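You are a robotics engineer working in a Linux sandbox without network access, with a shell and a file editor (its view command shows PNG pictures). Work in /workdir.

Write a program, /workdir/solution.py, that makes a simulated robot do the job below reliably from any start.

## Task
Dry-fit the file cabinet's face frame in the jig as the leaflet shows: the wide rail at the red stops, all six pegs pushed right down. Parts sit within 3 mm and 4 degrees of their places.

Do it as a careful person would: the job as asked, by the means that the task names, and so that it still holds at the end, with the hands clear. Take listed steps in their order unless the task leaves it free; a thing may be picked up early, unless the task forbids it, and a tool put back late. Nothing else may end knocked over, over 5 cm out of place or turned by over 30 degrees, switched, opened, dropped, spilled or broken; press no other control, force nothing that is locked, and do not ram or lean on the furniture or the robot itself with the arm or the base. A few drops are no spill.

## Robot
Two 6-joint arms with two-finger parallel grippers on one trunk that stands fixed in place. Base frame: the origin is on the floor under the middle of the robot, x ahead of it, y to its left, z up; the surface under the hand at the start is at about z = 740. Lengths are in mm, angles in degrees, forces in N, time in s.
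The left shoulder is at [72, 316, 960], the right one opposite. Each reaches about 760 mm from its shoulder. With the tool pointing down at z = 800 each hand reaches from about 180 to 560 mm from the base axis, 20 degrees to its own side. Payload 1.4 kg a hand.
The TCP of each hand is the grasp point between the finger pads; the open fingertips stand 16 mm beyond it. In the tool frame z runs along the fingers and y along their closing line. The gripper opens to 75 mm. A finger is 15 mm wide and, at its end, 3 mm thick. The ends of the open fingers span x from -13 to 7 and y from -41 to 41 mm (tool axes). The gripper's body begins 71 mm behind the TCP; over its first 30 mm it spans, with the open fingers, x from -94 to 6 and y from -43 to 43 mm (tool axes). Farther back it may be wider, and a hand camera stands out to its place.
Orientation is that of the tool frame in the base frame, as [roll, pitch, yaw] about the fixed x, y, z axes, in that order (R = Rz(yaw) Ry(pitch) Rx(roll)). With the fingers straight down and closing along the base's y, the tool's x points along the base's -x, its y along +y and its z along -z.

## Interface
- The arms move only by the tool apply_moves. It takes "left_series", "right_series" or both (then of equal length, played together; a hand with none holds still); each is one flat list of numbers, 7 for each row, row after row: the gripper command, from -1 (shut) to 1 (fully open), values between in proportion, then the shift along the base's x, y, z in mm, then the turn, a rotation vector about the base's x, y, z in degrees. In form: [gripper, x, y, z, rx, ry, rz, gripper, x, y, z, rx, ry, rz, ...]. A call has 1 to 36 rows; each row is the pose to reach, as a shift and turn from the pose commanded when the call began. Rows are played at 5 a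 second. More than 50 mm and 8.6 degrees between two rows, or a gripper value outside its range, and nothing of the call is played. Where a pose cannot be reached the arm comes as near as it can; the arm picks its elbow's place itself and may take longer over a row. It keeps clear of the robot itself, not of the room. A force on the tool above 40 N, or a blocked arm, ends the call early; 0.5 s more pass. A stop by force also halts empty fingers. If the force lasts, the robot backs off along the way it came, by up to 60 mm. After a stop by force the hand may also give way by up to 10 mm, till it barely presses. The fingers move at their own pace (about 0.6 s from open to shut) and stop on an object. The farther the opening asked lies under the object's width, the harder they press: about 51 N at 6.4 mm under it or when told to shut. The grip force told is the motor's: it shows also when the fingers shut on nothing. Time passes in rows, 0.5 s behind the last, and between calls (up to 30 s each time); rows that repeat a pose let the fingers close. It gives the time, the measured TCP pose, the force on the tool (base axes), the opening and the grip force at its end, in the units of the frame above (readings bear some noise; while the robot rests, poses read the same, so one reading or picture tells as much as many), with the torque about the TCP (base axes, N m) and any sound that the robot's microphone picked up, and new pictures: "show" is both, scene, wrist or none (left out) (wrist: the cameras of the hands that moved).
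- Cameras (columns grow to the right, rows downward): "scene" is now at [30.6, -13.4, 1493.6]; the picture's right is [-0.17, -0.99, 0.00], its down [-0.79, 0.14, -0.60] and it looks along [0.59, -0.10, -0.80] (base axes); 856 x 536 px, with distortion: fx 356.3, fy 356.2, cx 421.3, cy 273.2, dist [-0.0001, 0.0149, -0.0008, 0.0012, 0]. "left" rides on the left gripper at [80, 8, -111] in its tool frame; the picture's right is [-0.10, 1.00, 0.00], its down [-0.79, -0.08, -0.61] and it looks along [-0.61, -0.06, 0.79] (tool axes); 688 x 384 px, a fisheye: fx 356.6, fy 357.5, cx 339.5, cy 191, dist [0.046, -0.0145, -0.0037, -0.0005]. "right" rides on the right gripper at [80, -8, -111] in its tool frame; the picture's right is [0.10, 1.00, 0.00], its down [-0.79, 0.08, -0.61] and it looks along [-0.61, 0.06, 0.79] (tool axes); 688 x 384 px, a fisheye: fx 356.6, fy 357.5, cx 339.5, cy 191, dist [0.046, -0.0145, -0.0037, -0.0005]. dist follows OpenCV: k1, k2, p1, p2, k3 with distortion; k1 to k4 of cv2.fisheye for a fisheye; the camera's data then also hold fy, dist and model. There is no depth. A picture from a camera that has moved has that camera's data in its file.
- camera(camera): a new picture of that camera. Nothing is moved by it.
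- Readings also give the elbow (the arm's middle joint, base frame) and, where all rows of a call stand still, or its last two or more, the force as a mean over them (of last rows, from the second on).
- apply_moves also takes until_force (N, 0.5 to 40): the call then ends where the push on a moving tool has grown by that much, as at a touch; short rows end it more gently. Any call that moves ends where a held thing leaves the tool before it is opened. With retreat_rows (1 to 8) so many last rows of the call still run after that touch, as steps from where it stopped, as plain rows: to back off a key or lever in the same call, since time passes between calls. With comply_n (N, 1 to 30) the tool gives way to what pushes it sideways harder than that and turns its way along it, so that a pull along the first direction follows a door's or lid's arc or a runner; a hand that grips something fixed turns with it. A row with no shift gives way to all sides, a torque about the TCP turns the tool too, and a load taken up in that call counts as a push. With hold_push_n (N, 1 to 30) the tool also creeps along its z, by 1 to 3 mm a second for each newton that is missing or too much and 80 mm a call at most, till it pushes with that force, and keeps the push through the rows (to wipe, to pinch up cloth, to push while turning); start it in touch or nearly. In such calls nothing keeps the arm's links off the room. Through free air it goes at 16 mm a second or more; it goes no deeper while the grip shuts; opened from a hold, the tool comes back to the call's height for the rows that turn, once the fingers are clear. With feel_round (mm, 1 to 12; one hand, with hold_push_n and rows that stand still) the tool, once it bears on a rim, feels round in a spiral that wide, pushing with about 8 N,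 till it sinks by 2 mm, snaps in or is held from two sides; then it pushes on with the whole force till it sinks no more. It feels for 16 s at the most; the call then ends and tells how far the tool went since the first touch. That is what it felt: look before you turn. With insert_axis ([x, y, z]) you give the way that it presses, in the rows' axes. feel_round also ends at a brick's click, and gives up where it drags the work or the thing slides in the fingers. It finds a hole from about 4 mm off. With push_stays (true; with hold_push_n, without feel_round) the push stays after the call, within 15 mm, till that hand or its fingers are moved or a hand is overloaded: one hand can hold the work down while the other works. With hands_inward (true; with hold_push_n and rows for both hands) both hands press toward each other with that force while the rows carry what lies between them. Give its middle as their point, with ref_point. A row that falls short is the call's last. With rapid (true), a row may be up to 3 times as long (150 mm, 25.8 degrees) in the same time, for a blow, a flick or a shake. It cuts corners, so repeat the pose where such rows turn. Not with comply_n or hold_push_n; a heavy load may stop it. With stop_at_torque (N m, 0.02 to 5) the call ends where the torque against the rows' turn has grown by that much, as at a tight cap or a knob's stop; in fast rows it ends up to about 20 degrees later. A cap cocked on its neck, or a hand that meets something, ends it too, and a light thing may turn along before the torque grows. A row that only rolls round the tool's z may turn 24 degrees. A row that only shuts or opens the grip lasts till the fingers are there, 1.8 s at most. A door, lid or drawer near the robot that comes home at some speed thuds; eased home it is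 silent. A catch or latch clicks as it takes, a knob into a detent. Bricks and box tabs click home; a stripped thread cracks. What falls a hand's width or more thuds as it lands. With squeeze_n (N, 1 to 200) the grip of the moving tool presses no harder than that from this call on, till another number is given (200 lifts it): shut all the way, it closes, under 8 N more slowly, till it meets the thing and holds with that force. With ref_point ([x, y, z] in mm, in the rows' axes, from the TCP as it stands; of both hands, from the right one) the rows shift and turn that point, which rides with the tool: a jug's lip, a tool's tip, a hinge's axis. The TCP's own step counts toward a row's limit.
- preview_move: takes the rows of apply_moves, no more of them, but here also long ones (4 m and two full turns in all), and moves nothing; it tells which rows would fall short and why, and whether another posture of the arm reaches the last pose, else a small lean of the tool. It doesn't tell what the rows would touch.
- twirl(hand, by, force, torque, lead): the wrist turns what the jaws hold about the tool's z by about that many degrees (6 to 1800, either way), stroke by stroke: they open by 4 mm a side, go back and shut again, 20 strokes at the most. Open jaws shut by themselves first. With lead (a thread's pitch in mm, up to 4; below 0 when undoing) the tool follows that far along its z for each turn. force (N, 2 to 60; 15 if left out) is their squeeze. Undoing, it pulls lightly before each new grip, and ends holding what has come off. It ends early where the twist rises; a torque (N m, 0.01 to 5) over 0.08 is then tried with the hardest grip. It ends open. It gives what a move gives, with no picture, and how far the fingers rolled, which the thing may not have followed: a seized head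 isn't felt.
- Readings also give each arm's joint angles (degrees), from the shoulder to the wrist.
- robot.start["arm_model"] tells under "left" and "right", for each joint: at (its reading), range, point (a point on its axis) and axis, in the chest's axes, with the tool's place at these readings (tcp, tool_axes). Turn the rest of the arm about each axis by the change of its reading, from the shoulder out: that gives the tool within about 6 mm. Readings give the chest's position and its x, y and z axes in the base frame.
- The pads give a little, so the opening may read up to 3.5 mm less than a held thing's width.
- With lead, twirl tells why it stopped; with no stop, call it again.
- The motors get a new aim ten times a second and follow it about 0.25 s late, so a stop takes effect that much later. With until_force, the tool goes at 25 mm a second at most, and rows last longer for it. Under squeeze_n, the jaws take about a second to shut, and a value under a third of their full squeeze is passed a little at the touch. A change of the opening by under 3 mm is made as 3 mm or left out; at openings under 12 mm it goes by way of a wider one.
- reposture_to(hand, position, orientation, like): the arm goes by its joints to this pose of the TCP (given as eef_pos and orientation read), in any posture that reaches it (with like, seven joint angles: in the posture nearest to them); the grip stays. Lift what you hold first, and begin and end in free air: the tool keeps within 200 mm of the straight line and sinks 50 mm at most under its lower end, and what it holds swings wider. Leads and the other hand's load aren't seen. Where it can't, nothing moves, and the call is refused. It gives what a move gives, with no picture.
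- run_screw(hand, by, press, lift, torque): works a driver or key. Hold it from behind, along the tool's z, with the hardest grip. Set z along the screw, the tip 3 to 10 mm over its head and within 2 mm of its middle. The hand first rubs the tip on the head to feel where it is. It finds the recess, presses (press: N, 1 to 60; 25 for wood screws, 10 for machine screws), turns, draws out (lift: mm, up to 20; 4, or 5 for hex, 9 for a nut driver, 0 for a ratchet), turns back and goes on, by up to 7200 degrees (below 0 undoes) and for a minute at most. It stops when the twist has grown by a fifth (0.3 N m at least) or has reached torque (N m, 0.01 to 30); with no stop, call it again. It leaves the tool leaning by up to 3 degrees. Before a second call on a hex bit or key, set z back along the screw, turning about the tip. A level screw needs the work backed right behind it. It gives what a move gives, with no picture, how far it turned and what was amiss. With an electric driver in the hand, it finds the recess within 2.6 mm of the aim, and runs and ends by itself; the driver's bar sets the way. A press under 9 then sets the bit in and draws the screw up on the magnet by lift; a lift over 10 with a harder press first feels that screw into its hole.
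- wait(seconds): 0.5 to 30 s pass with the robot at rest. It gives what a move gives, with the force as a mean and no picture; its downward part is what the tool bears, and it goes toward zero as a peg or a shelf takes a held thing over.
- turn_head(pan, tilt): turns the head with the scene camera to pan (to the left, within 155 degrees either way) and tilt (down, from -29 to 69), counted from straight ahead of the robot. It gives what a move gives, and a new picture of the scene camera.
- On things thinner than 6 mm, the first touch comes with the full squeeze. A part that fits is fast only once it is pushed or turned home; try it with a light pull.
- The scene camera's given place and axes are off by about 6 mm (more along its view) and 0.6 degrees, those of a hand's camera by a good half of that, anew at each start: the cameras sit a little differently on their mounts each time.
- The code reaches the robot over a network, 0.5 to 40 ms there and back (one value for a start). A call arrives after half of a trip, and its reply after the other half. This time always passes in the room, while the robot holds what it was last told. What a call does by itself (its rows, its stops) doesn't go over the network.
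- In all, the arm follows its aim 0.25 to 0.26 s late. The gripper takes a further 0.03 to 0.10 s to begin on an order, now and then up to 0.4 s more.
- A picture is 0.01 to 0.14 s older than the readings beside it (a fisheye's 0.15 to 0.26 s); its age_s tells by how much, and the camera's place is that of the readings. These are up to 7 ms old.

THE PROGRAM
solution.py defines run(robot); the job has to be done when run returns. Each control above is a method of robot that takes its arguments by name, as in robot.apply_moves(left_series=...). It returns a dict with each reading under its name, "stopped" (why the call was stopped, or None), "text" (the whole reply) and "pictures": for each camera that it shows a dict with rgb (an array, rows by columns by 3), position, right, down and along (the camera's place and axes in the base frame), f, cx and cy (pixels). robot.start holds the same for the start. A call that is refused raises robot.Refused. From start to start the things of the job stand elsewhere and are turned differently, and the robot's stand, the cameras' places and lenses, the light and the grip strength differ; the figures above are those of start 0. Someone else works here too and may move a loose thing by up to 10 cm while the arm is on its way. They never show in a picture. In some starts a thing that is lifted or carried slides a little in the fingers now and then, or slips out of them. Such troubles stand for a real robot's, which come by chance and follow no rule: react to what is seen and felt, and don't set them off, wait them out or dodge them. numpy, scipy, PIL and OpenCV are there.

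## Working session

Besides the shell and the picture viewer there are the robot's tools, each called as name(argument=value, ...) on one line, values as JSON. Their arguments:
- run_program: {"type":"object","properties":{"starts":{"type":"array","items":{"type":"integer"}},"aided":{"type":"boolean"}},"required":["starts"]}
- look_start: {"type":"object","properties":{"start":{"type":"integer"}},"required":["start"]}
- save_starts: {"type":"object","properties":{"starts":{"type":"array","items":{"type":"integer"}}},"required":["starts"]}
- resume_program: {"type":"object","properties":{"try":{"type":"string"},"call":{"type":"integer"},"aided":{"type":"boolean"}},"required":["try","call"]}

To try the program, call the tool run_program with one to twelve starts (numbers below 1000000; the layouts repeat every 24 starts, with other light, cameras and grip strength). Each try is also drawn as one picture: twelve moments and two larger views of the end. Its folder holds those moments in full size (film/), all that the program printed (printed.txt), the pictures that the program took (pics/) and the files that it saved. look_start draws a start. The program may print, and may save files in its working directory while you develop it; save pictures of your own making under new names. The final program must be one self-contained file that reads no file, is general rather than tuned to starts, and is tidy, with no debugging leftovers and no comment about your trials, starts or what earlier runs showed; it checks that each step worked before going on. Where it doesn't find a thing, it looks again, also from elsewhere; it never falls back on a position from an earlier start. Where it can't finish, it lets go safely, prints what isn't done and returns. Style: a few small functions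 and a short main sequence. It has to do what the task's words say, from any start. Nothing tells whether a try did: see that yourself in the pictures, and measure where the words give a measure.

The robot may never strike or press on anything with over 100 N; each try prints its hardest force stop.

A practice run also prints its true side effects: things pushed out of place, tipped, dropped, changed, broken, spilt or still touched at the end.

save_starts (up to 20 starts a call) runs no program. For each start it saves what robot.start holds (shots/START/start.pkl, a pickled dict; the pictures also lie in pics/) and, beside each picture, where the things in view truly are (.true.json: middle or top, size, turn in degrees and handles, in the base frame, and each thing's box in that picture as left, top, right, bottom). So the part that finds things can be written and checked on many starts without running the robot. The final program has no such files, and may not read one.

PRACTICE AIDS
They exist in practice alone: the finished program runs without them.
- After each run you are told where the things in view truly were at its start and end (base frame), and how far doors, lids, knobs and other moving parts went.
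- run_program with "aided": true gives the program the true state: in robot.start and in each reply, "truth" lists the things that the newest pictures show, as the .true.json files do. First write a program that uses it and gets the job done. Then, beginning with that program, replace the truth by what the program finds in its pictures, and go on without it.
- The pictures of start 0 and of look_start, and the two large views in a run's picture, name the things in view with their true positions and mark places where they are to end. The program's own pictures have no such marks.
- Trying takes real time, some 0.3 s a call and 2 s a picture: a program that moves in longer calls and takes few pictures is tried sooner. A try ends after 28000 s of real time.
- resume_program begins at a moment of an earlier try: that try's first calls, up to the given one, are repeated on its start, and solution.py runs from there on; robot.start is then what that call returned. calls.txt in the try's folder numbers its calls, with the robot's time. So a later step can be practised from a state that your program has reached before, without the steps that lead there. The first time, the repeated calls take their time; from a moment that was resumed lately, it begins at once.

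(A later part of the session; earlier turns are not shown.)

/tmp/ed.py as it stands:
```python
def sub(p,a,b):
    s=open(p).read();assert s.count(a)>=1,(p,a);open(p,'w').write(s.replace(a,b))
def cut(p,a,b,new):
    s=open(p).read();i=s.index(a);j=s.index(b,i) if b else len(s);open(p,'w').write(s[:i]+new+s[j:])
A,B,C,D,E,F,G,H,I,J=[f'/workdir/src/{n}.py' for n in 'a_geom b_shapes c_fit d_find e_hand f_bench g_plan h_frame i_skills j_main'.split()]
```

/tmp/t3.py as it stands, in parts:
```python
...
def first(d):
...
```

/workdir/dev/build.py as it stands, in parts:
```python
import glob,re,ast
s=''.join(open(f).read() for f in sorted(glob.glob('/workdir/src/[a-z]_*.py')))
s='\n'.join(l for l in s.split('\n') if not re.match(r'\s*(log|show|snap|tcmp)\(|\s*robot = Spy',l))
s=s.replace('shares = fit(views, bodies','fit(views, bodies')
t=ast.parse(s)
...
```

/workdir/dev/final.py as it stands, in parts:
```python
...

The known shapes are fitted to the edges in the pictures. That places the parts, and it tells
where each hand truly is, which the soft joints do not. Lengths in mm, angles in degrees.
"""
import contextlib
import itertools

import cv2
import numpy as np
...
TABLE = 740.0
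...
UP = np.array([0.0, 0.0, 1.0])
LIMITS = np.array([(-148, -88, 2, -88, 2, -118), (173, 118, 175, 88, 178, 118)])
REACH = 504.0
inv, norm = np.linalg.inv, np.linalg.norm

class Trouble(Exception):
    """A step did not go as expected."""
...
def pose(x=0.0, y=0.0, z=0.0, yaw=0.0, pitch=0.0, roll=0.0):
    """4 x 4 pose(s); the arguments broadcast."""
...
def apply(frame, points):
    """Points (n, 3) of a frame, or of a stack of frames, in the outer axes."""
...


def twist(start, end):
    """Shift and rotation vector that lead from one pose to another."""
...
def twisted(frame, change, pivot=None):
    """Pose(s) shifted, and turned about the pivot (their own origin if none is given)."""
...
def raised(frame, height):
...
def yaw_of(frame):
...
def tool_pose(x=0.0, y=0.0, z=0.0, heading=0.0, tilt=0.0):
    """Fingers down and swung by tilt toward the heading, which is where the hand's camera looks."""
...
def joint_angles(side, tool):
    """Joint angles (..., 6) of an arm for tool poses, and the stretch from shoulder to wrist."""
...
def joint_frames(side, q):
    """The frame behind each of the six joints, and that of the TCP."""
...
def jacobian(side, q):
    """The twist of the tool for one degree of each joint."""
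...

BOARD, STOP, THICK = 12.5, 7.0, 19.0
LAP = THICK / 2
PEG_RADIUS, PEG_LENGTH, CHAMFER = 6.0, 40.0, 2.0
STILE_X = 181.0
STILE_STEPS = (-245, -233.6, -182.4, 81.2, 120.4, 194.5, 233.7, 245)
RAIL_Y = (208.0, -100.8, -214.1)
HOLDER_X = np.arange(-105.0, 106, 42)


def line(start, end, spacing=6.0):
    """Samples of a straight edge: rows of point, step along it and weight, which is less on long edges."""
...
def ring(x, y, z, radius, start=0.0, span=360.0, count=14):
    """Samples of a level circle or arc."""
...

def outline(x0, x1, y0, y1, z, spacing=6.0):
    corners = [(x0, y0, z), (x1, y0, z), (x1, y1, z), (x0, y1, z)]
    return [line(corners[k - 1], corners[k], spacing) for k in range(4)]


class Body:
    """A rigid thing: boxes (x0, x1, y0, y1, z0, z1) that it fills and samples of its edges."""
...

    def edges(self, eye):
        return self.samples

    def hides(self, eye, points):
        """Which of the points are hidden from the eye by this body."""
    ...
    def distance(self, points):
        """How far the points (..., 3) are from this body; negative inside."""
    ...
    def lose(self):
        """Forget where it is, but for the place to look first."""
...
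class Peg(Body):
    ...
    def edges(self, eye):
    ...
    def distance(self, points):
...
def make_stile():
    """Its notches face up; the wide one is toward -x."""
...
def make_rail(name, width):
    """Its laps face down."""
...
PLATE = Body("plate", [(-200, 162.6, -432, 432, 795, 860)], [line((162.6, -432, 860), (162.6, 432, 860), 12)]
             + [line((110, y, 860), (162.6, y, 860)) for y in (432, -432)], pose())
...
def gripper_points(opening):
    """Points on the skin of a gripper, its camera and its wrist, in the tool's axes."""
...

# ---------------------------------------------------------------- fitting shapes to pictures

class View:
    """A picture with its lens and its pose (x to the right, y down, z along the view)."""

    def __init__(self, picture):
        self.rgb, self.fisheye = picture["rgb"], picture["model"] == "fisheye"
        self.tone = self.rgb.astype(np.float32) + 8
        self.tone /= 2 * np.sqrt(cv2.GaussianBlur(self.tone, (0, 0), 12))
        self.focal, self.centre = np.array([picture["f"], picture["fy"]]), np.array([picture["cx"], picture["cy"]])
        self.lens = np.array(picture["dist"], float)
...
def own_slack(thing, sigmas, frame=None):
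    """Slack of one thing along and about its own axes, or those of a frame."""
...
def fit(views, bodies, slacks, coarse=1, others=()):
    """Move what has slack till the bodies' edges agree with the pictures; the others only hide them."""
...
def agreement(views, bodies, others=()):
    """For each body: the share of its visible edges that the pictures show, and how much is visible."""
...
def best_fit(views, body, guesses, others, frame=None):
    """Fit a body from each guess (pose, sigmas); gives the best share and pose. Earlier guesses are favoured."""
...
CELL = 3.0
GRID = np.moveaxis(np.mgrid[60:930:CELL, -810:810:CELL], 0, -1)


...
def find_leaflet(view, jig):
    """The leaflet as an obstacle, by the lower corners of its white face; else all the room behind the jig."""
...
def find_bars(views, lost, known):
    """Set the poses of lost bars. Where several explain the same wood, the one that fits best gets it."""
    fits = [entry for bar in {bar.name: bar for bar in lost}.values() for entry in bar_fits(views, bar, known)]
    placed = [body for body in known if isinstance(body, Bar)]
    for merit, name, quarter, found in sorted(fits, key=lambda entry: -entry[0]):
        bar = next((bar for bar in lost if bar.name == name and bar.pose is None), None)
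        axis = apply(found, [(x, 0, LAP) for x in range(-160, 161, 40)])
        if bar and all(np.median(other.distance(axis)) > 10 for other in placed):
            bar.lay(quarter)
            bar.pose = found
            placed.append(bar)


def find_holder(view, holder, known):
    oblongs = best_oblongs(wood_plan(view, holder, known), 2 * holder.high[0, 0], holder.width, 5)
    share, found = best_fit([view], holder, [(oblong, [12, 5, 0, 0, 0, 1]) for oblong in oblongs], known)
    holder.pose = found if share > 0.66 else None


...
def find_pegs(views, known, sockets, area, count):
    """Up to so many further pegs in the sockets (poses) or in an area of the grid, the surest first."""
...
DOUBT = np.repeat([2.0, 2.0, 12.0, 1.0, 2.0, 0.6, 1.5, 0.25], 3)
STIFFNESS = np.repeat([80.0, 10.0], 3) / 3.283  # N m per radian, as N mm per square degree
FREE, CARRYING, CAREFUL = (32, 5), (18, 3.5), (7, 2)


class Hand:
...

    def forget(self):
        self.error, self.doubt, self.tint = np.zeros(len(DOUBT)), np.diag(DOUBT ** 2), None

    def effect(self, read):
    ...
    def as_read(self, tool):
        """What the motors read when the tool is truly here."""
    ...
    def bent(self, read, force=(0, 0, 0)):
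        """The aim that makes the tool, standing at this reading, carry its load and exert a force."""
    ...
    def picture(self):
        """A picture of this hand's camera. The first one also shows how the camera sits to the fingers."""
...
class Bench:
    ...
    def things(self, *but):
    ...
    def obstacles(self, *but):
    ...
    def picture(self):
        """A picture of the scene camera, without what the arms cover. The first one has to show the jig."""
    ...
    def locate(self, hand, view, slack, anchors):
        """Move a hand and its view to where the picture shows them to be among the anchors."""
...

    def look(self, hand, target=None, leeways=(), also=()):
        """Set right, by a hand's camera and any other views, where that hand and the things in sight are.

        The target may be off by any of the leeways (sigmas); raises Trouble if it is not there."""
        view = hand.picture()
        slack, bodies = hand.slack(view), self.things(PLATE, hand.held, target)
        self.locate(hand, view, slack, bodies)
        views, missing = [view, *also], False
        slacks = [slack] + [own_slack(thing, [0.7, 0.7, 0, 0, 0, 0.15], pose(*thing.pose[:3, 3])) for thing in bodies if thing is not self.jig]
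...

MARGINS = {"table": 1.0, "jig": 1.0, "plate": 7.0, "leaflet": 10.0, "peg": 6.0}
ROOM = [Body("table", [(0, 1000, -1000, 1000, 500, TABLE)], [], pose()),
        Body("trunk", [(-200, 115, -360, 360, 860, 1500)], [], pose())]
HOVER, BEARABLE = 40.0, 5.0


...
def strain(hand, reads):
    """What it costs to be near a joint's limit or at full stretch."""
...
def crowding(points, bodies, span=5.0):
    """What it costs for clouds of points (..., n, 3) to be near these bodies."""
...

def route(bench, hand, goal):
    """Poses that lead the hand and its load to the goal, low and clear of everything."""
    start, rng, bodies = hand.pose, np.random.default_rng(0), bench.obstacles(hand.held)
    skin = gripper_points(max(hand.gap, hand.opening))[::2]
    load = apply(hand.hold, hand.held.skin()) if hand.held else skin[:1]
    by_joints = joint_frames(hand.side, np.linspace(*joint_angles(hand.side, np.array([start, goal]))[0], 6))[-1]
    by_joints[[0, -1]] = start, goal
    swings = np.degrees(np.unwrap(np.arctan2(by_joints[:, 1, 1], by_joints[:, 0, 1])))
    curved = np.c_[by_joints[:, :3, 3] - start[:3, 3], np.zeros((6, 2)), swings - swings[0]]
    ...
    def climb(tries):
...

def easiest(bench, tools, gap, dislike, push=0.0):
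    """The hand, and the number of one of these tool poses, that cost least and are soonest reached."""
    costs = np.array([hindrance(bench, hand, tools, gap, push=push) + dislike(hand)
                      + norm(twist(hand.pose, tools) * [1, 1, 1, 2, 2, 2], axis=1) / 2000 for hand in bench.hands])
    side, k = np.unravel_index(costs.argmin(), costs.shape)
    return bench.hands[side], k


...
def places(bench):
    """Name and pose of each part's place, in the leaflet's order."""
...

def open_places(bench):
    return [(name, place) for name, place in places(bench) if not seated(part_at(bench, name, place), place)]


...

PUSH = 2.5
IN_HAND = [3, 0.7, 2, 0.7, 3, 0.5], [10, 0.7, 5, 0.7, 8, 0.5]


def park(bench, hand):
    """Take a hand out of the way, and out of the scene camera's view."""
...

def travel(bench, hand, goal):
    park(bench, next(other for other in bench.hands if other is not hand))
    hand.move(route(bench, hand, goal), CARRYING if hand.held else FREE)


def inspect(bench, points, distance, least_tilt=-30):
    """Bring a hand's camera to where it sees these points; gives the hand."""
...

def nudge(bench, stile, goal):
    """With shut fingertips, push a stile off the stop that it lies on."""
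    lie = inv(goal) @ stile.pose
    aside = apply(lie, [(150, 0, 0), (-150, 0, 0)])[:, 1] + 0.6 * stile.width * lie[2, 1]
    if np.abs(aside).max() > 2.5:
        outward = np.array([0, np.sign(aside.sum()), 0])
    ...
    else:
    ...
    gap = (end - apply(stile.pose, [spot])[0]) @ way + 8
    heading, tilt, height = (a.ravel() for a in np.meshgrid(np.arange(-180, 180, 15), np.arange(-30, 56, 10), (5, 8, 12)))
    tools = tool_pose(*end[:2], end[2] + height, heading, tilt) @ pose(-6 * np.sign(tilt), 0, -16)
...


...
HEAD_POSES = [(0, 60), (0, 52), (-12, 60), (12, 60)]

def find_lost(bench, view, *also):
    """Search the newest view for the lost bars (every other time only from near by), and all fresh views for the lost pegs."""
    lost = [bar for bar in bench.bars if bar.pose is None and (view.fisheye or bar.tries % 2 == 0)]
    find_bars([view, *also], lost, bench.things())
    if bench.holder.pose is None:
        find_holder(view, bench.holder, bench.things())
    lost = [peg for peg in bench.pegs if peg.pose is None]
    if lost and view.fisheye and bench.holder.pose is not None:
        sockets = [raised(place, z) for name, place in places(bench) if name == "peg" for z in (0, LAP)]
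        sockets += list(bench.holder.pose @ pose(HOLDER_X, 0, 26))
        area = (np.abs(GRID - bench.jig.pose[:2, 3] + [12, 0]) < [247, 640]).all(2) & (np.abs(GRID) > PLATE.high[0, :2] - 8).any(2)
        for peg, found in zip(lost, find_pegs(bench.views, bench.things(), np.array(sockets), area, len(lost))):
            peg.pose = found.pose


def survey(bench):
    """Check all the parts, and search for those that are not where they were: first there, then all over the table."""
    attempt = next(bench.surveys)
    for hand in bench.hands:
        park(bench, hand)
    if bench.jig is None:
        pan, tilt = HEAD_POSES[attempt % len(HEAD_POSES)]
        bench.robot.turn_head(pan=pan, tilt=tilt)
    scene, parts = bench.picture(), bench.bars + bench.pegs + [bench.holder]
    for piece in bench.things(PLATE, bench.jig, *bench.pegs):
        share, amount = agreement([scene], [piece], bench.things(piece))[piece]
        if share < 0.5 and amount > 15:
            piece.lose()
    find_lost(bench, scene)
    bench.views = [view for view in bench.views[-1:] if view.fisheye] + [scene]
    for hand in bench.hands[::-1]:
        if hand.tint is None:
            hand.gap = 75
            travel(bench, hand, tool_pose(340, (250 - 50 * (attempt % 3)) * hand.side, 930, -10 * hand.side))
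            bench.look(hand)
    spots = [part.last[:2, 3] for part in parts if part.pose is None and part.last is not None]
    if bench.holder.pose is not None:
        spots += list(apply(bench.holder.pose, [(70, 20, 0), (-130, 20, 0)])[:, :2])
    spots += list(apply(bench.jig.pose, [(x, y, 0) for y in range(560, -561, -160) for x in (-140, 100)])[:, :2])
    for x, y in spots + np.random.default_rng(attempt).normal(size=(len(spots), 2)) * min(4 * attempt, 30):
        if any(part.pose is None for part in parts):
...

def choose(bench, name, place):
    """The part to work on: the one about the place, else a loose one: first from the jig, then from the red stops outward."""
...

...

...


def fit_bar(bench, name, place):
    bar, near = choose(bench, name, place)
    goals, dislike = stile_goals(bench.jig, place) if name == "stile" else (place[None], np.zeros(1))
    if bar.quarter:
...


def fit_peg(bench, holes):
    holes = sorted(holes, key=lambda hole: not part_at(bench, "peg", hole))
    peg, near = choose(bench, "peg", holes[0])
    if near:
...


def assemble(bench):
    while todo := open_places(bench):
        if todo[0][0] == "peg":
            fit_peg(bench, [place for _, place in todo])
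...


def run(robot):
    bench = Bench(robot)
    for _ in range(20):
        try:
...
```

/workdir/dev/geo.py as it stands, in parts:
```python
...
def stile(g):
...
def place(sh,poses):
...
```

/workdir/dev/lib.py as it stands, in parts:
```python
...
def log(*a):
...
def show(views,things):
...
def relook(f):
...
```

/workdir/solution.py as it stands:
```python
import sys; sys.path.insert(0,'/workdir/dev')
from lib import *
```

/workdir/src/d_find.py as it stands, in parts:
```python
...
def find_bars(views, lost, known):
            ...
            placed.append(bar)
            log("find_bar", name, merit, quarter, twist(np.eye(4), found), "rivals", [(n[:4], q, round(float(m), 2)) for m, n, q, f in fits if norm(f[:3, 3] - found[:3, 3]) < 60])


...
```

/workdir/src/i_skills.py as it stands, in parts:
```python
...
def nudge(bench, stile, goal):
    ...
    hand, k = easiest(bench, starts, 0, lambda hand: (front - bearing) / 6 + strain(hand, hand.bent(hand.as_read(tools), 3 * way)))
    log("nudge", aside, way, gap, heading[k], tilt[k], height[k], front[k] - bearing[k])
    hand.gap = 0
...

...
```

```bash
cd /workdir; awk 'length>122{print FILENAME":"FNR": "$0}' src/*.py | grep -v -E ":\s+(log|show)\(" | cut -c1-190; python - <<'E'
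import ast
t=ast.parse(open('/workdir/dev/final.py').read())
print([(f.name,f.end_lineno-f.lineno+1) for f in ast.walk(t) if isinstance(f,ast.FunctionDef) and not ast.get_docstring(f) and f.end_lineno-f.lineno>3])
print(sorted([(f.end_lineno-f.lineno+1,f.name) for f in ast.walk(t) if isinstance(f,ast.FunctionDef)])[-12:])
E
```

```text
src/a_geom.py:54:     turn = Rotation.from_rotvec(change[..., 3:].reshape(-1, 3), degrees=True).as_matrix().reshape(change.shape[:-1] + (3, 3))
src/a_geom.py:115:     axes = [sign * frame[..., :3, k] for frame, sign, k in zip(frames, (-side, 1, 1, 1, -side, -side), (2, 1, 1, 1, 0, 2))]
src/b_shapes.py:26:     return np.c_[x + radius * cos, y + radius * sin, np.full(count, z), -step * sin, step * cos, np.tile([0, 1], (count, 1))]
src/b_shapes.py:106:             face, rim = (ring(0, 0, sign * (half - cut), PEG_RADIUS - CHAMFER + cut, start, 126, 9) for cut in (0, CHAMFER))
src/b_shapes.py:142:         edges += outline(sign * shoulder, sign * 200, -half, half, LAP) + [ring(sign * STILE_X, 0, z, 6.15) for z in (LAP, THICK)]
src/b_shapes.py:147:     return [make_stile(), make_stile(), make_rail("wide rail", 50), make_rail("narrow rail", 38), make_rail("narrow rail", 38)]
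src/b_shapes.py:180:     rest = outline(-94, 6, -48, 48, -66, 25) + outline(-94, 6, -48, 48, -101, 25) + [line((6, 0, -110), (74, 0, -110), 20)]
src/d_find.py:124:     """Guesses (pose, sigmas) for a bar that the eye sees as this oblong: flat on the table or board, or at rest on other things."""
src/d_find.py:217:         share, amount = fit(views, [peg], [own_slack(peg, [2.5, 2.5, 0.5, 0, 0, 8], pose(*peg.pose[:3, 3]))], 1, known + found)[peg]
src/e_hand.py:40:         return joint_frames(self.side, q + (force[..., None] * jacobian(self.side, q)[..., :3, :]).sum(-2) / STIFFNESS)[-1]
src/e_hand.py:48:             self.error, self.doubt = self.error * keep, self.doubt * np.outer(keep, keep) + np.diag((1 - keep ** 2) * DOUBT ** 2)
src/e_hand.py:122:         """Go for a pose, and beyond it so as to exert these forces there in turn, or as much of them as there is room for."""
src/e_hand.py:125:         room = np.minimum(PLATE.distance(apply(aims, skin)).min(-1), 9) - np.maximum(norm(aims[..., 3] - read[:, 3], axis=-1), 65)
src/f_bench.py:30:             self.around += [find_leaflet(view, self.jig), Body("next table", [(-400, 500, -1200, -720, 0, 140)], [], self.jig.pose)]
src/f_bench.py:42:             shares, amounts = np.transpose(list(fit([view], anchors, [slack], 3 if unsure else 1, self.things(*anchors)).values()))
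src/f_bench.py:63:         slacks = [slack] + [own_slack(thing, [0.7, 0.7, 0, 0, 0, 0.15], pose(*thing.pose[:3, 3])) for thing in bodies if thing is not self.jig]
src/f_bench.py:67:             share, found = best_fit(views if held else [view], target, [(was, sigmas) for sigmas in leeways], self.things(target), axes)
src/g_plan.py:136:         cost = crowding(apply(tools, np.vstack([skin, load])), bodies, 25) + crowding(apply(reads, skin), [PLATE]) + strain(hand, reads)
src/i_skills.py:124:     """Fit the held part into its place. A peg's distance from the camera is the least sure, so further tries vary that."""
src/i_skills.py:148:     """Take a thing to the easiest of the goals, or to a resting place on the way there; the disliked goals are loose ones.
src/i_skills.py:187:     hand, k = easiest(bench, starts, 0, lambda hand: (front - bearing) / 6 + strain(hand, hand.bent(hand.as_read(tools), 3 * way)))
src/i_skills.py:222:     hole = min((place for name, place in places(bench) if name == "peg"), key=lambda place: norm(place[:, 3] - peg.pose[:, 3]))
src/j_main.py:9:     """Search the newest view for the lost bars (every other time only from near by), and all fresh views for the lost pegs."""
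src/j_main.py:18:         area = (np.abs(GRID - bench.jig.pose[:2, 3] + [12, 0]) < [247, 640]).all(2) & (np.abs(GRID) > PLATE.high[0, :2] - 8).any(2)
src/j_main.py:61:     """The part to work on: the one about the place, else a loose one: first from the jig, then from the red stops outward."""
src/j_main.py:65:         off_jig = bench.jig.distance(apply(part.pose, part.skin())).min() > 2 and abs(part.pose[1, 3] - bench.jig.pose[1, 3]) > 270
[('fit_bar', 12), ('fit_peg', 13), ('assemble', 6), ('run', 16), ('__init__', 5), ('edges', 13), ('__init__', 10), ('__init__', 6), ('__init__', 5), ('costs', 6), ('climb', 11)]
[(18, 'fit'), (18, 'joint_angles'), (18, 'tip_in'), (20, 'recover'), (21, 'plan'), (23, 'find_pegs'), (26, 'edge_profiles'), (27, 'nudge'), (28, 'best_oblongs'), (31, 'look'), (32, 'survey'), (41, 'route')]
```

```bash
cd /workdir; rm -rf /tmp/src_v5; cp -r src /tmp/src_v5; cat > /tmp/e1.py <<'E'
exec(open('/tmp/ed.py').read())
# --- geometry
sub(A,'''The known shapes are fitted to the edges in the pictures. That places the parts, and it tells
where each hand truly is, which the soft joints do not. Lengths in mm, angles in degrees.
"""''','''The known shapes are fitted to the edges in the pictures. That places the parts, and it tells
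where each hand truly is, which the soft joints do not. Each part is taken, seen in the fingers,
tipped into its place and checked there. Whatever goes wrong raises Trouble: the hands let go,
the table is surveyed anew, and the job goes on from what is seen. The main sequence is at the end.

Lengths are in mm, angles in degrees, forces in N; a pose is a 4 x 4 matrix in the base frame.
"""''')
sub(A,'''LIMITS = np.array([(-148, -88, 2, -88, 2, -118), (173, 118, 175, 88, 178, 118)])
REACH = 504.0
''','''LIMITS = np.array([(-148, -88, 2, -88, 2, -118), (173, 118, 175, 88, 178, 118)])  # of the six joints
REACH = 504.0  # from shoulder to wrist
''')
sub(A,'''    turn = Rotation.from_rotvec(change[..., 3:].reshape(-1, 3), degrees=True).as_matrix().reshape(change.shape[:-1] + (3, 3))
''','''    turn = Rotation.from_rotvec(change[..., 3:].reshape(-1, 3), degrees=True).as_matrix()
    turn = turn.reshape(change.shape[:-1] + (3, 3))
''')
sub(A,'''    axes = [sign * frame[..., :3, k] for frame, sign, k in zip(frames, (-side, 1, 1, 1, -side, -side), (2, 1, 1, 1, 0, 2))]
''','''    signs, columns = (-side, 1, 1, 1, -side, -side), (2, 1, 1, 1, 0, 2)
    axes = [sign * frame[..., :3, k] for frame, sign, k in zip(frames, signs, columns)]
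''')
# --- shapes
sub(B,'''BOARD, STOP, THICK = 12.5, 7.0, 19.0
''','''BOARD, STOP, THICK = 12.5, 7.0, 19.0  # heights of the jig's board, of its stops and of a bar
''')
sub(B,'''STILE_X = 181.0
STILE_STEPS = (-245, -233.6, -182.4, 81.2, 120.4, 194.5, 233.7, 245)
RAIL_Y = (208.0, -100.8, -214.1)
HOLDER_X = np.arange(-105.0, 106, 42)
''','''STILE_X, RAIL_Y = 181.0, (208.0, -100.8, -214.1)  # the bars' places, from the jig's middle
STILE_STEPS = (-245, -233.6, -182.4, 81.2, 120.4, 194.5, 233.7, 245)  # a stile's ends and notch walls
HOLDER_X = np.arange(-105.0, 106, 42)  # the holes of the peg holder
''')
sub(B,'''    return np.c_[x + radius * cos, y + radius * sin, np.full(count, z), -step * sin, step * cos, np.tile([0, 1], (count, 1))]
''','''    points = np.c_[x + radius * cos, y + radius * sin, np.full(count, z)]
    return np.c_[points, -step * sin, step * cos, np.zeros(count), np.ones(count)]
''')
sub(B,'''def outline(x0, x1, y0, y1, z, spacing=6.0):
''','''def outline(x0, x1, y0, y1, z, spacing=6.0):
    """Samples of the four sides of a level oblong."""
''')
sub(B,'''    def edges(self, eye):
        return self.samples
''','''    def edges(self, _eye):
        return self.samples
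''')
sub(B,'''    def edges(self, eye):
        x, y, z''','''    def edges(self, eye):
        """Samples of its outline as it shows from the eye."""
        x, y, z''')
sub(B,'''            face, rim = (ring(0, 0, sign * (half - cut), PEG_RADIUS - CHAMFER + cut, start, 126, 9) for cut in (0, CHAMFER))
''','''            face = ring(0, 0, sign * half, PEG_RADIUS - CHAMFER, start, 126, 9)
            rim = ring(0, 0, sign * (half - CHAMFER), PEG_RADIUS, start, 126, 9)
''')
sub(B,'''        edges += outline(sign * shoulder, sign * 200, -half, half, LAP) + [ring(sign * STILE_X, 0, z, 6.15) for z in (LAP, THICK)]
''','''        edges += outline(sign * shoulder, sign * 200, -half, half, LAP)
        edges += [ring(sign * STILE_X, 0, z, 6.15) for z in (LAP, THICK)]
''')
sub(B,'''    return [make_stile(), make_stile(), make_rail("wide rail", 50), make_rail("narrow rail", 38), make_rail("narrow rail", 38)]
''','''    return [make_stile(), make_stile(), make_rail("wide rail", 50)] + [make_rail("narrow rail", 38) for _ in range(2)]
''')
sub(B,'''    rest = outline(-94, 6, -48, 48, -66, 25) + outline(-94, 6, -48, 48, -101, 25) + [line((6, 0, -110), (74, 0, -110), 20)]
    rest += [ring(-44, 0, z, 36, count=10) for z in (-130, -166, -205)]
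''','''    rest = outline(-94, 6, -48, 48, -66, 25) + outline(-94, 6, -48, 48, -101, 25)
    rest += [line((6, 0, -110), (74, 0, -110), 20)] + [ring(-44, 0, z, 36, count=10) for z in (-130, -166, -205)]
''')
# --- fitting and finding
sub(C,'''class View:''','''GOOD_FIT = 0.66  # the share of its edges that a picture has to show for a bar to count as seen


class View:''')
sub(C,'''fitting shapes to pictures

GOOD''','''fitting shapes to pictures

GOOD''')
for p in (D,F,I): sub(p,'0.66','GOOD_FIT')
sub(D,'''GRID = np.moveaxis(np.mgrid[60:930:CELL, -810:810:CELL], 0, -1)
''','''GRID = np.moveaxis(np.mgrid[60:930:CELL, -810:810:CELL], 0, -1)  # x and y of each cell of a plan of the table
''')
sub(D,'''    """Guesses (pose, sigmas) for a bar that the eye sees as this oblong: flat on the table or board, or at rest on other things."""''',
'''    """Guesses (pose, sigmas) for a bar that the eye sees as this oblong: lying flat, or at rest on other things."""''')
sub(D,'''        share, amount = fit(views, [peg], [own_slack(peg, [2.5, 2.5, 0.5, 0, 0, 8], pose(*peg.pose[:3, 3]))], 1, known + found)[peg]
''','''        slack = own_slack(peg, [2.5, 2.5, 0.5, 0, 0, 8], pose(*peg.pose[:3, 3]))
        share, amount = fit(views, [peg], [slack], 1, known + found)[peg]
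''')
sub(D,'''    for merit, name, quarter, found in sorted(''','''    for _, name, quarter, found in sorted(''')
sub(D,'''log("find_bar", name, merit,''','''log("find_bar", name, _,''')
sub(D,'''def find_holder(view, holder, known):
''','''def find_holder(view, holder, known):
    """Set the pose of the peg holder, if the view shows it."""
''')
# --- hand
sub(E,'''FREE, CARRYING, CAREFUL = (32, 5), (18, 3.5), (7, 2)
''','''FREE, CARRYING, CAREFUL = (32, 5), (18, 3.5), (7, 2)  # the most shift and turn in a row
''')
sub(E,'''        return joint_frames(self.side, q + (force[..., None] * jacobian(self.side, q)[..., :3, :]).sum(-2) / STIFFNESS)[-1]
''','''        torques = (force[..., None] * jacobian(self.side, q)[..., :3, :]).sum(-2)
        return joint_frames(self.side, q + torques / STIFFNESS)[-1]
''')
sub(E,'''            self.error, self.doubt = self.error * keep, self.doubt * np.outer(keep, keep) + np.diag((1 - keep ** 2) * DOUBT ** 2)
''','''            self.error = self.error * keep
            self.doubt = self.doubt * np.outer(keep, keep) + np.diag((1 - keep ** 2) * DOUBT ** 2)
''')
sub(E,'''"""Go for a pose, and beyond it so as to exert these forces there in turn, or as much of them as there is room for."""''',
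'''"""Go for a pose, and beyond it so as to exert these forces there in turn, as far as there is room."""''')
sub(E,'''        room = np.minimum(PLATE.distance(apply(aims, skin)).min(-1), 9) - np.maximum(norm(aims[..., 3] - read[:, 3], axis=-1), 65)
''','''        room = np.minimum(PLATE.distance(apply(aims, skin)).min(-1), 9)
        room -= np.maximum(norm(aims[..., 3] - read[:, 3], axis=-1), 65)
''')
sub(E,'''    def forget(self):
''','''    def forget(self):
        """Drop what has been learnt about the errors of the readings."""
''')
# --- bench
sub(F,'''            self.around += [find_leaflet(view, self.jig), Body("next table", [(-400, 500, -1200, -720, 0, 140)], [], self.jig.pose)]
''','''            other_work = Body("next table", [(-400, 500, -1200, -720, 0, 140)], [], self.jig.pose)
            self.around += [find_leaflet(view, self.jig), other_work]
''')
sub(F,'''            shares, amounts = np.transpose(list(fit([view], anchors, [slack], 3 if unsure else 1, self.things(*anchors)).values()))
''','''            seen = fit([view], anchors, [slack], 3 if unsure else 1, self.things(*anchors))
            shares, amounts = np.transpose(list(seen.values()))
''')
cut(F,'''    def look(self, hand''','''        shares = fit(views, bodies''','''    def track(self, hand, views, target, leeways):
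        """Move the target to where the views show it; gives the slack that it has left, or None if it is not seen."""
        was, held = target.pose, target is hand.held
        axes, guesses = hand.pose if held else pose(*was[:3, 3], yaw_of(was)), [(was, sigmas) for sigmas in leeways]
        share, found = best_fit(views if held else views[:1], target, guesses, self.things(target), axes)
        log("  target", share, found is not None and twist(was, found))
        seen = share > (0.42 if held or target.name == "peg" else GOOD_FIT)
        target.pose = found if seen else was
        return own_slack(target, leeways[0], axes) if seen else None

    def look(self, hand, target=None, leeways=(), also=()):
        """Set right, by a hand's camera and any other views, where that hand and the things in sight are.

        The target may be off by any of the leeways (sigmas); raises Trouble if it is not there."""
        view = hand.picture()
        slack, bodies = hand.slack(view), self.things(PLATE, hand.held, target)
        self.locate(hand, view, slack, bodies)
        views, slacks, missing = [view, *also], [slack], False
        slacks += [own_slack(thing, [0.7, 0.7, 0, 0, 0, 0.15], pose(*thing.pose[:3, 3]))
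                   for thing in bodies if thing is not self.jig]
        if target and (leeway := self.track(hand, views, target, leeways)):
            bodies, slacks = [*bodies, target], [*slacks, leeway]
        elif target:
            missing = not PLATE.hides(view.pose[:3, 3], target.pose[None, :3, 3])[0]
''')
# --- planning
sub(G,'''"leaflet": 10.0, "peg": 6.0}
''','''"leaflet": 10.0, "peg": 6.0}  # the least room to keep
''')
sub(G,'''HOVER, BEARABLE = 40.0, 5.0
''','''HOVER = 40.0  # the height over a part or a place from which a hand looks at it
BEARABLE = 5.0  # the highest cost of a plan that is tried at once
''')
cut(G,'''def route(bench, hand, goal):''','''def easiest(''','''def climb(costs, tries, rng):
    """Improve the inner knots of a path at random, from the best of these tries; gives the cost and the knots."""
    for spread in np.geomspace(100, 8, 20):
        rated = costs(tries)
        best = tries[rated.argmin()]
        if rated.min() < 0.03:
            break
        change = rng.normal(size=(30, 6, 6)) * spread * [1, 1, 0.5, 0, 0, 0.25] * (rng.random((30, 6, 1)) < 0.5)
        change[:10, 2:] = change[:10, 1:2]
        change[0] = change[:, 0] = change[:, -1] = 0
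        tries = best + change
    return rated.min(), best


def joint_knots(hand, goal):
    """Six knots (shift, and turn about z) on the way that the tool takes if all joints turn evenly."""
    ends = np.array([hand.pose, goal])
    tools = joint_frames(hand.side, np.linspace(*joint_angles(hand.side, ends)[0], 6))[-1]
    tools[[0, -1]] = ends
    swings = np.degrees(np.unwrap(np.arctan2(tools[:, 1, 1], tools[:, 0, 1])))
    return np.c_[tools[:, :3, 3] - hand.pose[:3, 3], np.zeros((6, 2)), swings - swings[0]]


def route(bench, hand, goal):
    """Poses that lead the hand and its load to the goal, low and clear of everything."""
    start, curved, bodies = hand.pose, joint_knots(hand, goal), bench.obstacles(hand.held)
    skin = gripper_points(max(hand.gap, hand.opening))[::2]
    loaded = np.vstack([skin, apply(hand.hold, hand.held.skin())]) if hand.held else skin
    rest, along = twist(start, pose(yaw=-curved[-1, 5]) @ goal) * [0, 0, 0, 1, 1, 1], np.linspace(0, 1, 41)
    blend = np.maximum(1 - np.abs(5 * along[:, None] - np.arange(6)), 0)

    def paths(knots):
        return twisted(twisted(start, np.outer(along, rest)), blend @ knots)

    def costs(knots):
        tools, effort = paths(knots), knots * [1, 1, 5, 0, 0, 2]
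        reads = twisted(tools, twist(start, hand.read))
        cost = crowding(apply(tools, loaded), bodies, 25) + crowding(apply(reads, skin), [PLATE]) + strain(hand, reads)
        detour = norm(np.diff(effort, axis=1), axis=2).sum(1) - norm(effort[:, -1], axis=1)
        return (cost + cost ** 3)[:, 1:-1].mean(1) + detour / 4000

    found, rng = [], np.random.default_rng(0)
    while len(found) < 6 and all(cost > 0.3 for cost, _ in found):
        found.append(climb(costs, np.array([curved, np.linspace(0, curved[-1], 6)]), rng))
    log("route", [round(float(c), 2) for c, _ in found])
    cost, knots = min(found, key=lambda pair: pair[0])
    if cost > 50:
        raise Trouble(f"there is no clear way for the {hand.name} hand")
    return paths(knots)[2::2]


''')
# --- places and skills
sub(H,'''def open_places(bench):
''','''def open_places(bench):
    """The places that have no part seated in them."""
''')
sub(I,'''PUSH = 2.5
IN_HAND = [3, 0.7, 2, 0.7, 3, 0.5], [10, 0.7, 5, 0.7, 8, 0.5]
''','''PUSH = 2.5  # a gentle downward force
IN_HAND = [3, 0.7, 2, 0.7, 3, 0.5], [10, 0.7, 5, 0.7, 8, 0.5]  # how far a part may have slid in the fingers (sigmas)
''')
sub(I,'''def travel(bench, hand, goal):
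''','''def travel(bench, hand, goal):
    """Bring a hand to a pose, with the other hand out of the way."""
''')
sub(I,'''"""Fit the held part into its place. A peg's distance from the camera is the least sure, so further tries vary that."""''',
'''"""Fit the held part into its place. Further tries vary a peg's distance from the camera, which is least sure."""''')
sub(I,'''    """Take a thing to the easiest of the goals, or to a resting place on the way there; the disliked goals are loose ones.

    Gives the hand if the thing got to a goal."""''','''    """Take a thing to the easiest of the goals, or to a resting place on the way there; gives the hand if at a goal.

    Goals with no dislike are tight places that it is fitted into; at the others it is just set down."""''')
cut(I,'''def nudge(bench, stile, goal):''','''    heading, tilt, height =''','''def pushing_spot(stile, goal):
    """Where to push a stile that lies on a stop: the way, the spot's place in the end, and how far off to begin."""
    lie = inv(goal) @ stile.pose
    aside = apply(lie, [(150, 0, 0), (-150, 0, 0)])[:, 1] + 0.6 * stile.width * lie[2, 1]
    if np.abs(aside).max() > 2.5:
        outward = np.array([0, np.sign(aside.sum()), 0])
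        spot = outward * 19 + [-100 * np.diff(np.abs(aside))[0] / np.abs(aside).sum(), 0, 0]
    else:
        outward = np.array([np.sign(lie[2, 0]), 0, 0])
        spot = outward * 245
    way, end = -goal[:3, :3] @ outward, apply(goal, [spot])[0]
    return way, end, (end - apply(stile.pose, [spot])[0]) @ way + 8


def nudge(bench, stile, goal):
    """With shut fingertips, push a stile off the stop that it lies on."""
    way, end, gap = pushing_spot(stile, goal)
''')
sub(I,'''log("nudge", aside, way,''','''log("nudge", way,''')
sub(I,'''    hand, k = easiest(bench, starts, 0, lambda hand: (front - bearing) / 6 + strain(hand, hand.bent(hand.as_read(tools), 3 * way)))
''','''    hand, k = easiest(bench, starts, 0,
                      lambda hand: (front - bearing) / 6 + strain(hand, hand.bent(hand.as_read(tools), 3 * way)))
''')
sub(I,'''    hole = min((place for name, place in places(bench) if name == "peg"), key=lambda place: norm(place[:, 3] - peg.pose[:, 3]))
''','''    holes = [place for name, place in places(bench) if name == "peg"]
    hole = min(holes, key=lambda place: norm(place[:, 3] - peg.pose[:, 3]))
''')
# --- the job
cut(J,'''def find_lost(''','''def choose(''','''def find_lost(bench, view, *also):
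    """Search the newest view for lost bars (every other time only from near by), and all fresh views for lost pegs."""
    lost = [bar for bar in bench.bars if bar.pose is None and (view.fisheye or bar.tries % 2 == 0)]
    find_bars([view, *also], lost, bench.things())
    if bench.holder.pose is None:
        find_holder(view, bench.holder, bench.things())
    lost = [peg for peg in bench.pegs if peg.pose is None]
    if lost and view.fisheye and bench.holder.pose is not None:
        sockets = [raised(place, z) for name, place in places(bench) if name == "peg" for z in (0, LAP)]
        sockets += list(bench.holder.pose @ pose(HOLDER_X, 0, 26))
        table = (np.abs(GRID - bench.jig.pose[:2, 3] + [12, 0]) < [247, 640]).all(2)
        area = table & (np.abs(GRID) > PLATE.high[0, :2] - 8).any(2)
        for peg, found in zip(lost, find_pegs(bench.views, bench.things(), np.array(sockets), area, len(lost))):
            peg.pose = found.pose


def overview(bench, attempt):
    """With the hands out of the way, check in the scene camera's picture what is known, and search it for the rest."""
    for hand in bench.hands:
        park(bench, hand)
    if bench.jig is None:
        pan, tilt = HEAD_POSES[attempt % len(HEAD_POSES)]
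        bench.robot.turn_head(pan=pan, tilt=tilt)
    scene = bench.picture()
    for piece in bench.things(PLATE, bench.jig, *bench.pegs):
        share, amount = agreement([scene], [piece], bench.things(piece))[piece]
        log("  in sight", piece.name, share, amount)
        if share < 0.5 and amount > 15:
            piece.lose()
    find_lost(bench, scene)
    show([scene], bench.things())
    bench.views = [view for view in bench.views[-1:] if view.fisheye] + [scene]
    return scene


def search_near(bench, scene, attempt):
    """Search with the hands' cameras for what is still lost: where it was last, by the holder, all over the table."""
    parts = bench.bars + bench.pegs + [bench.holder]
    spots = [part.last[:2, 3] for part in parts if part.pose is None and part.last is not None]
    if bench.holder.pose is not None:
        spots += list(apply(bench.holder.pose, [(70, 20, 0), (-130, 20, 0)])[:, :2])
    spots += list(apply(bench.jig.pose, [(x, y, 0) for y in range(560, -561, -160) for x in (-140, 100)])[:, :2])
    for x, y in spots + np.random.default_rng(attempt).normal(size=(len(spots), 2)) * min(4 * attempt, 30):
        if any(part.pose is None for part in parts):
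            hand = inspect(bench, np.array([(x + u, y + v, TABLE) for u in (-80, 0, 80) for v in (-80, 0, 80)]), 300)
            find_lost(bench, bench.look(hand), scene)
    log("survey", [None if p.pose is None else p.pose[:3, 3].round() for p in parts])


def survey(bench):
    """Find out where all the parts are, and the hands if that is not yet known."""
    attempt = next(bench.surveys)
    scene = overview(bench, attempt)
    for hand in bench.hands[::-1]:
        if hand.tint is None:
            hand.gap = 75
            travel(bench, hand, tool_pose(340, (250 - 50 * (attempt % 3)) * hand.side, 930, -10 * hand.side))
            bench.look(hand)
    search_near(bench, scene, attempt)
    for bar in bench.bars:
        bar.tries += bar.pose is None
        if bar.pose is None and bar.tries < 6:
            raise Trouble(f"a {bar.name} is not in sight")


''')
sub(J,'''"""The part to work on: the one about the place, else a loose one: first from the jig, then from the red stops outward."""''',
'''"""The part to work on, and whether it is about its place; loose ones on the jig or near the red stops go first."""''')
sub(J,'''        off_jig = bench.jig.distance(apply(part.pose, part.skin())).min() > 2 and abs(part.pose[1, 3] - bench.jig.pose[1, 3]) > 270
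''','''        beside = abs(part.pose[1, 3] - bench.jig.pose[1, 3]) > 270
        off_jig = beside and bench.jig.distance(apply(part.pose, part.skin())).min() > 2
''')
sub(J,'''def fit_bar(bench, name, place):
''','''def fit_bar(bench, name, place):
    """One step with a bar: roll it right way up, push it off a stop, or bring it toward its place."""
''')
sub(J,'''def fit_peg(bench, holes):
''','''def fit_peg(bench, holes):
    """One step with a peg: push down one that stands proud, or bring a loose one toward one of the holes."""
''')
sub(J,'''def assemble(bench):
''','''def assemble(bench):
    """Fill the open places in the leaflet's order."""
''')
sub(J,'''def run(robot):
''','''def run(robot):
    """Survey and assemble until a survey finds everything in place."""
''')
E
python /tmp/e1.py && python dev/build.py && awk 'length>122' dev/final.py; grep -n GOOD_FIT dev/final.py | cut -c1-140; python -m pyflakes dev/final.py 2>&1 | head -5
cat > /tmp/t19.py <<'E'
import sys,glob,os,re
src=sys.argv[1]
code=open('/workdir/dev/lib.py').read().replace("/workdir/src/",src+"/")
import types;lib=types.ModuleType('lib');sys.modules['lib']=lib;exec(code,lib.__dict__)
from lib import *
lib.show=lambda *a:None
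for f in sorted(glob.glob('/workdir/runs/030_start317/look0*.pkl'))[3::4]:
    B,hand,t,lee,also,T=relook(f)
    try: B.look(hand,t,lee,also)
    except Trouble as e: print(e)
    print(twist(np.eye(4),hand.pose),t is not None and t.pose is not None and twist(np.eye(4),t.pose))
    print(route(B,hand,tool_pose(130, 540 * hand.side, 1000, 70 * hand.side))[::6,:3,3].ravel())
E
export OMP_NUM_THREADS=1; (python /tmp/t19.py /tmp/src_v5 > /tmp/a.txt 2>&1 & python /tmp/t19.py /workdir/src > /tmp/b.txt 2>&1; wait); wc -l /tmp/a.txt /tmp/b.txt; diff /tmp/a.txt /tmp/b.txt && echo same; tail -3 /tmp/b.txt
```

```text
unused def run
unused in edges {'_eye'}
1609 lines; longest 122
315:GOOD_FIT = 0.66  # the share of its edges that a picture has to show for a bar to count as seen
673:            if share > GOOD_FIT and all(body.distance(apply(found, bar.samples[:, :3])).min() > -6 for body in known):
696:    holder.pose = found if share > GOOD_FIT else None
940:        seen = share > (0.42 if held or target.name == "peg" else GOOD_FIT)
1415:    bar.pose = found if share > GOOD_FIT else None
python3.13: No module named pyflakes
   84 /tmp/a.txt
   84 /tmp/b.txt
  168 total
same
[ 502.08 -139.02  822.34   43.95  160.09   -5.1 ] False
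route [0.03]
[ 494.28 -134.37  824.92  358.03 -223.17  865.84  277.11 -324.83  896.73  164.49 -490.63  974.79]
```

```bash
cd /workdir && cp dev/final.py solution.py && grep -n -E "log\(|show\(|Spy|snap|tcmp|open\(|truth" solution.py; wc solution.py; python -m py_compile solution.py && echo ok; python -m pyflakes solution.py 2>&1 | head
```

```text
537:    red, green, blue = np.moveaxis(np.log(cv2.GaussianBlur(view.rgb.astype(np.float32), (0, 0), 0.7) + 10), 2, 0)
 1608 10936 80994 solution.py
ok
python3.13: No module named pyflakes
```

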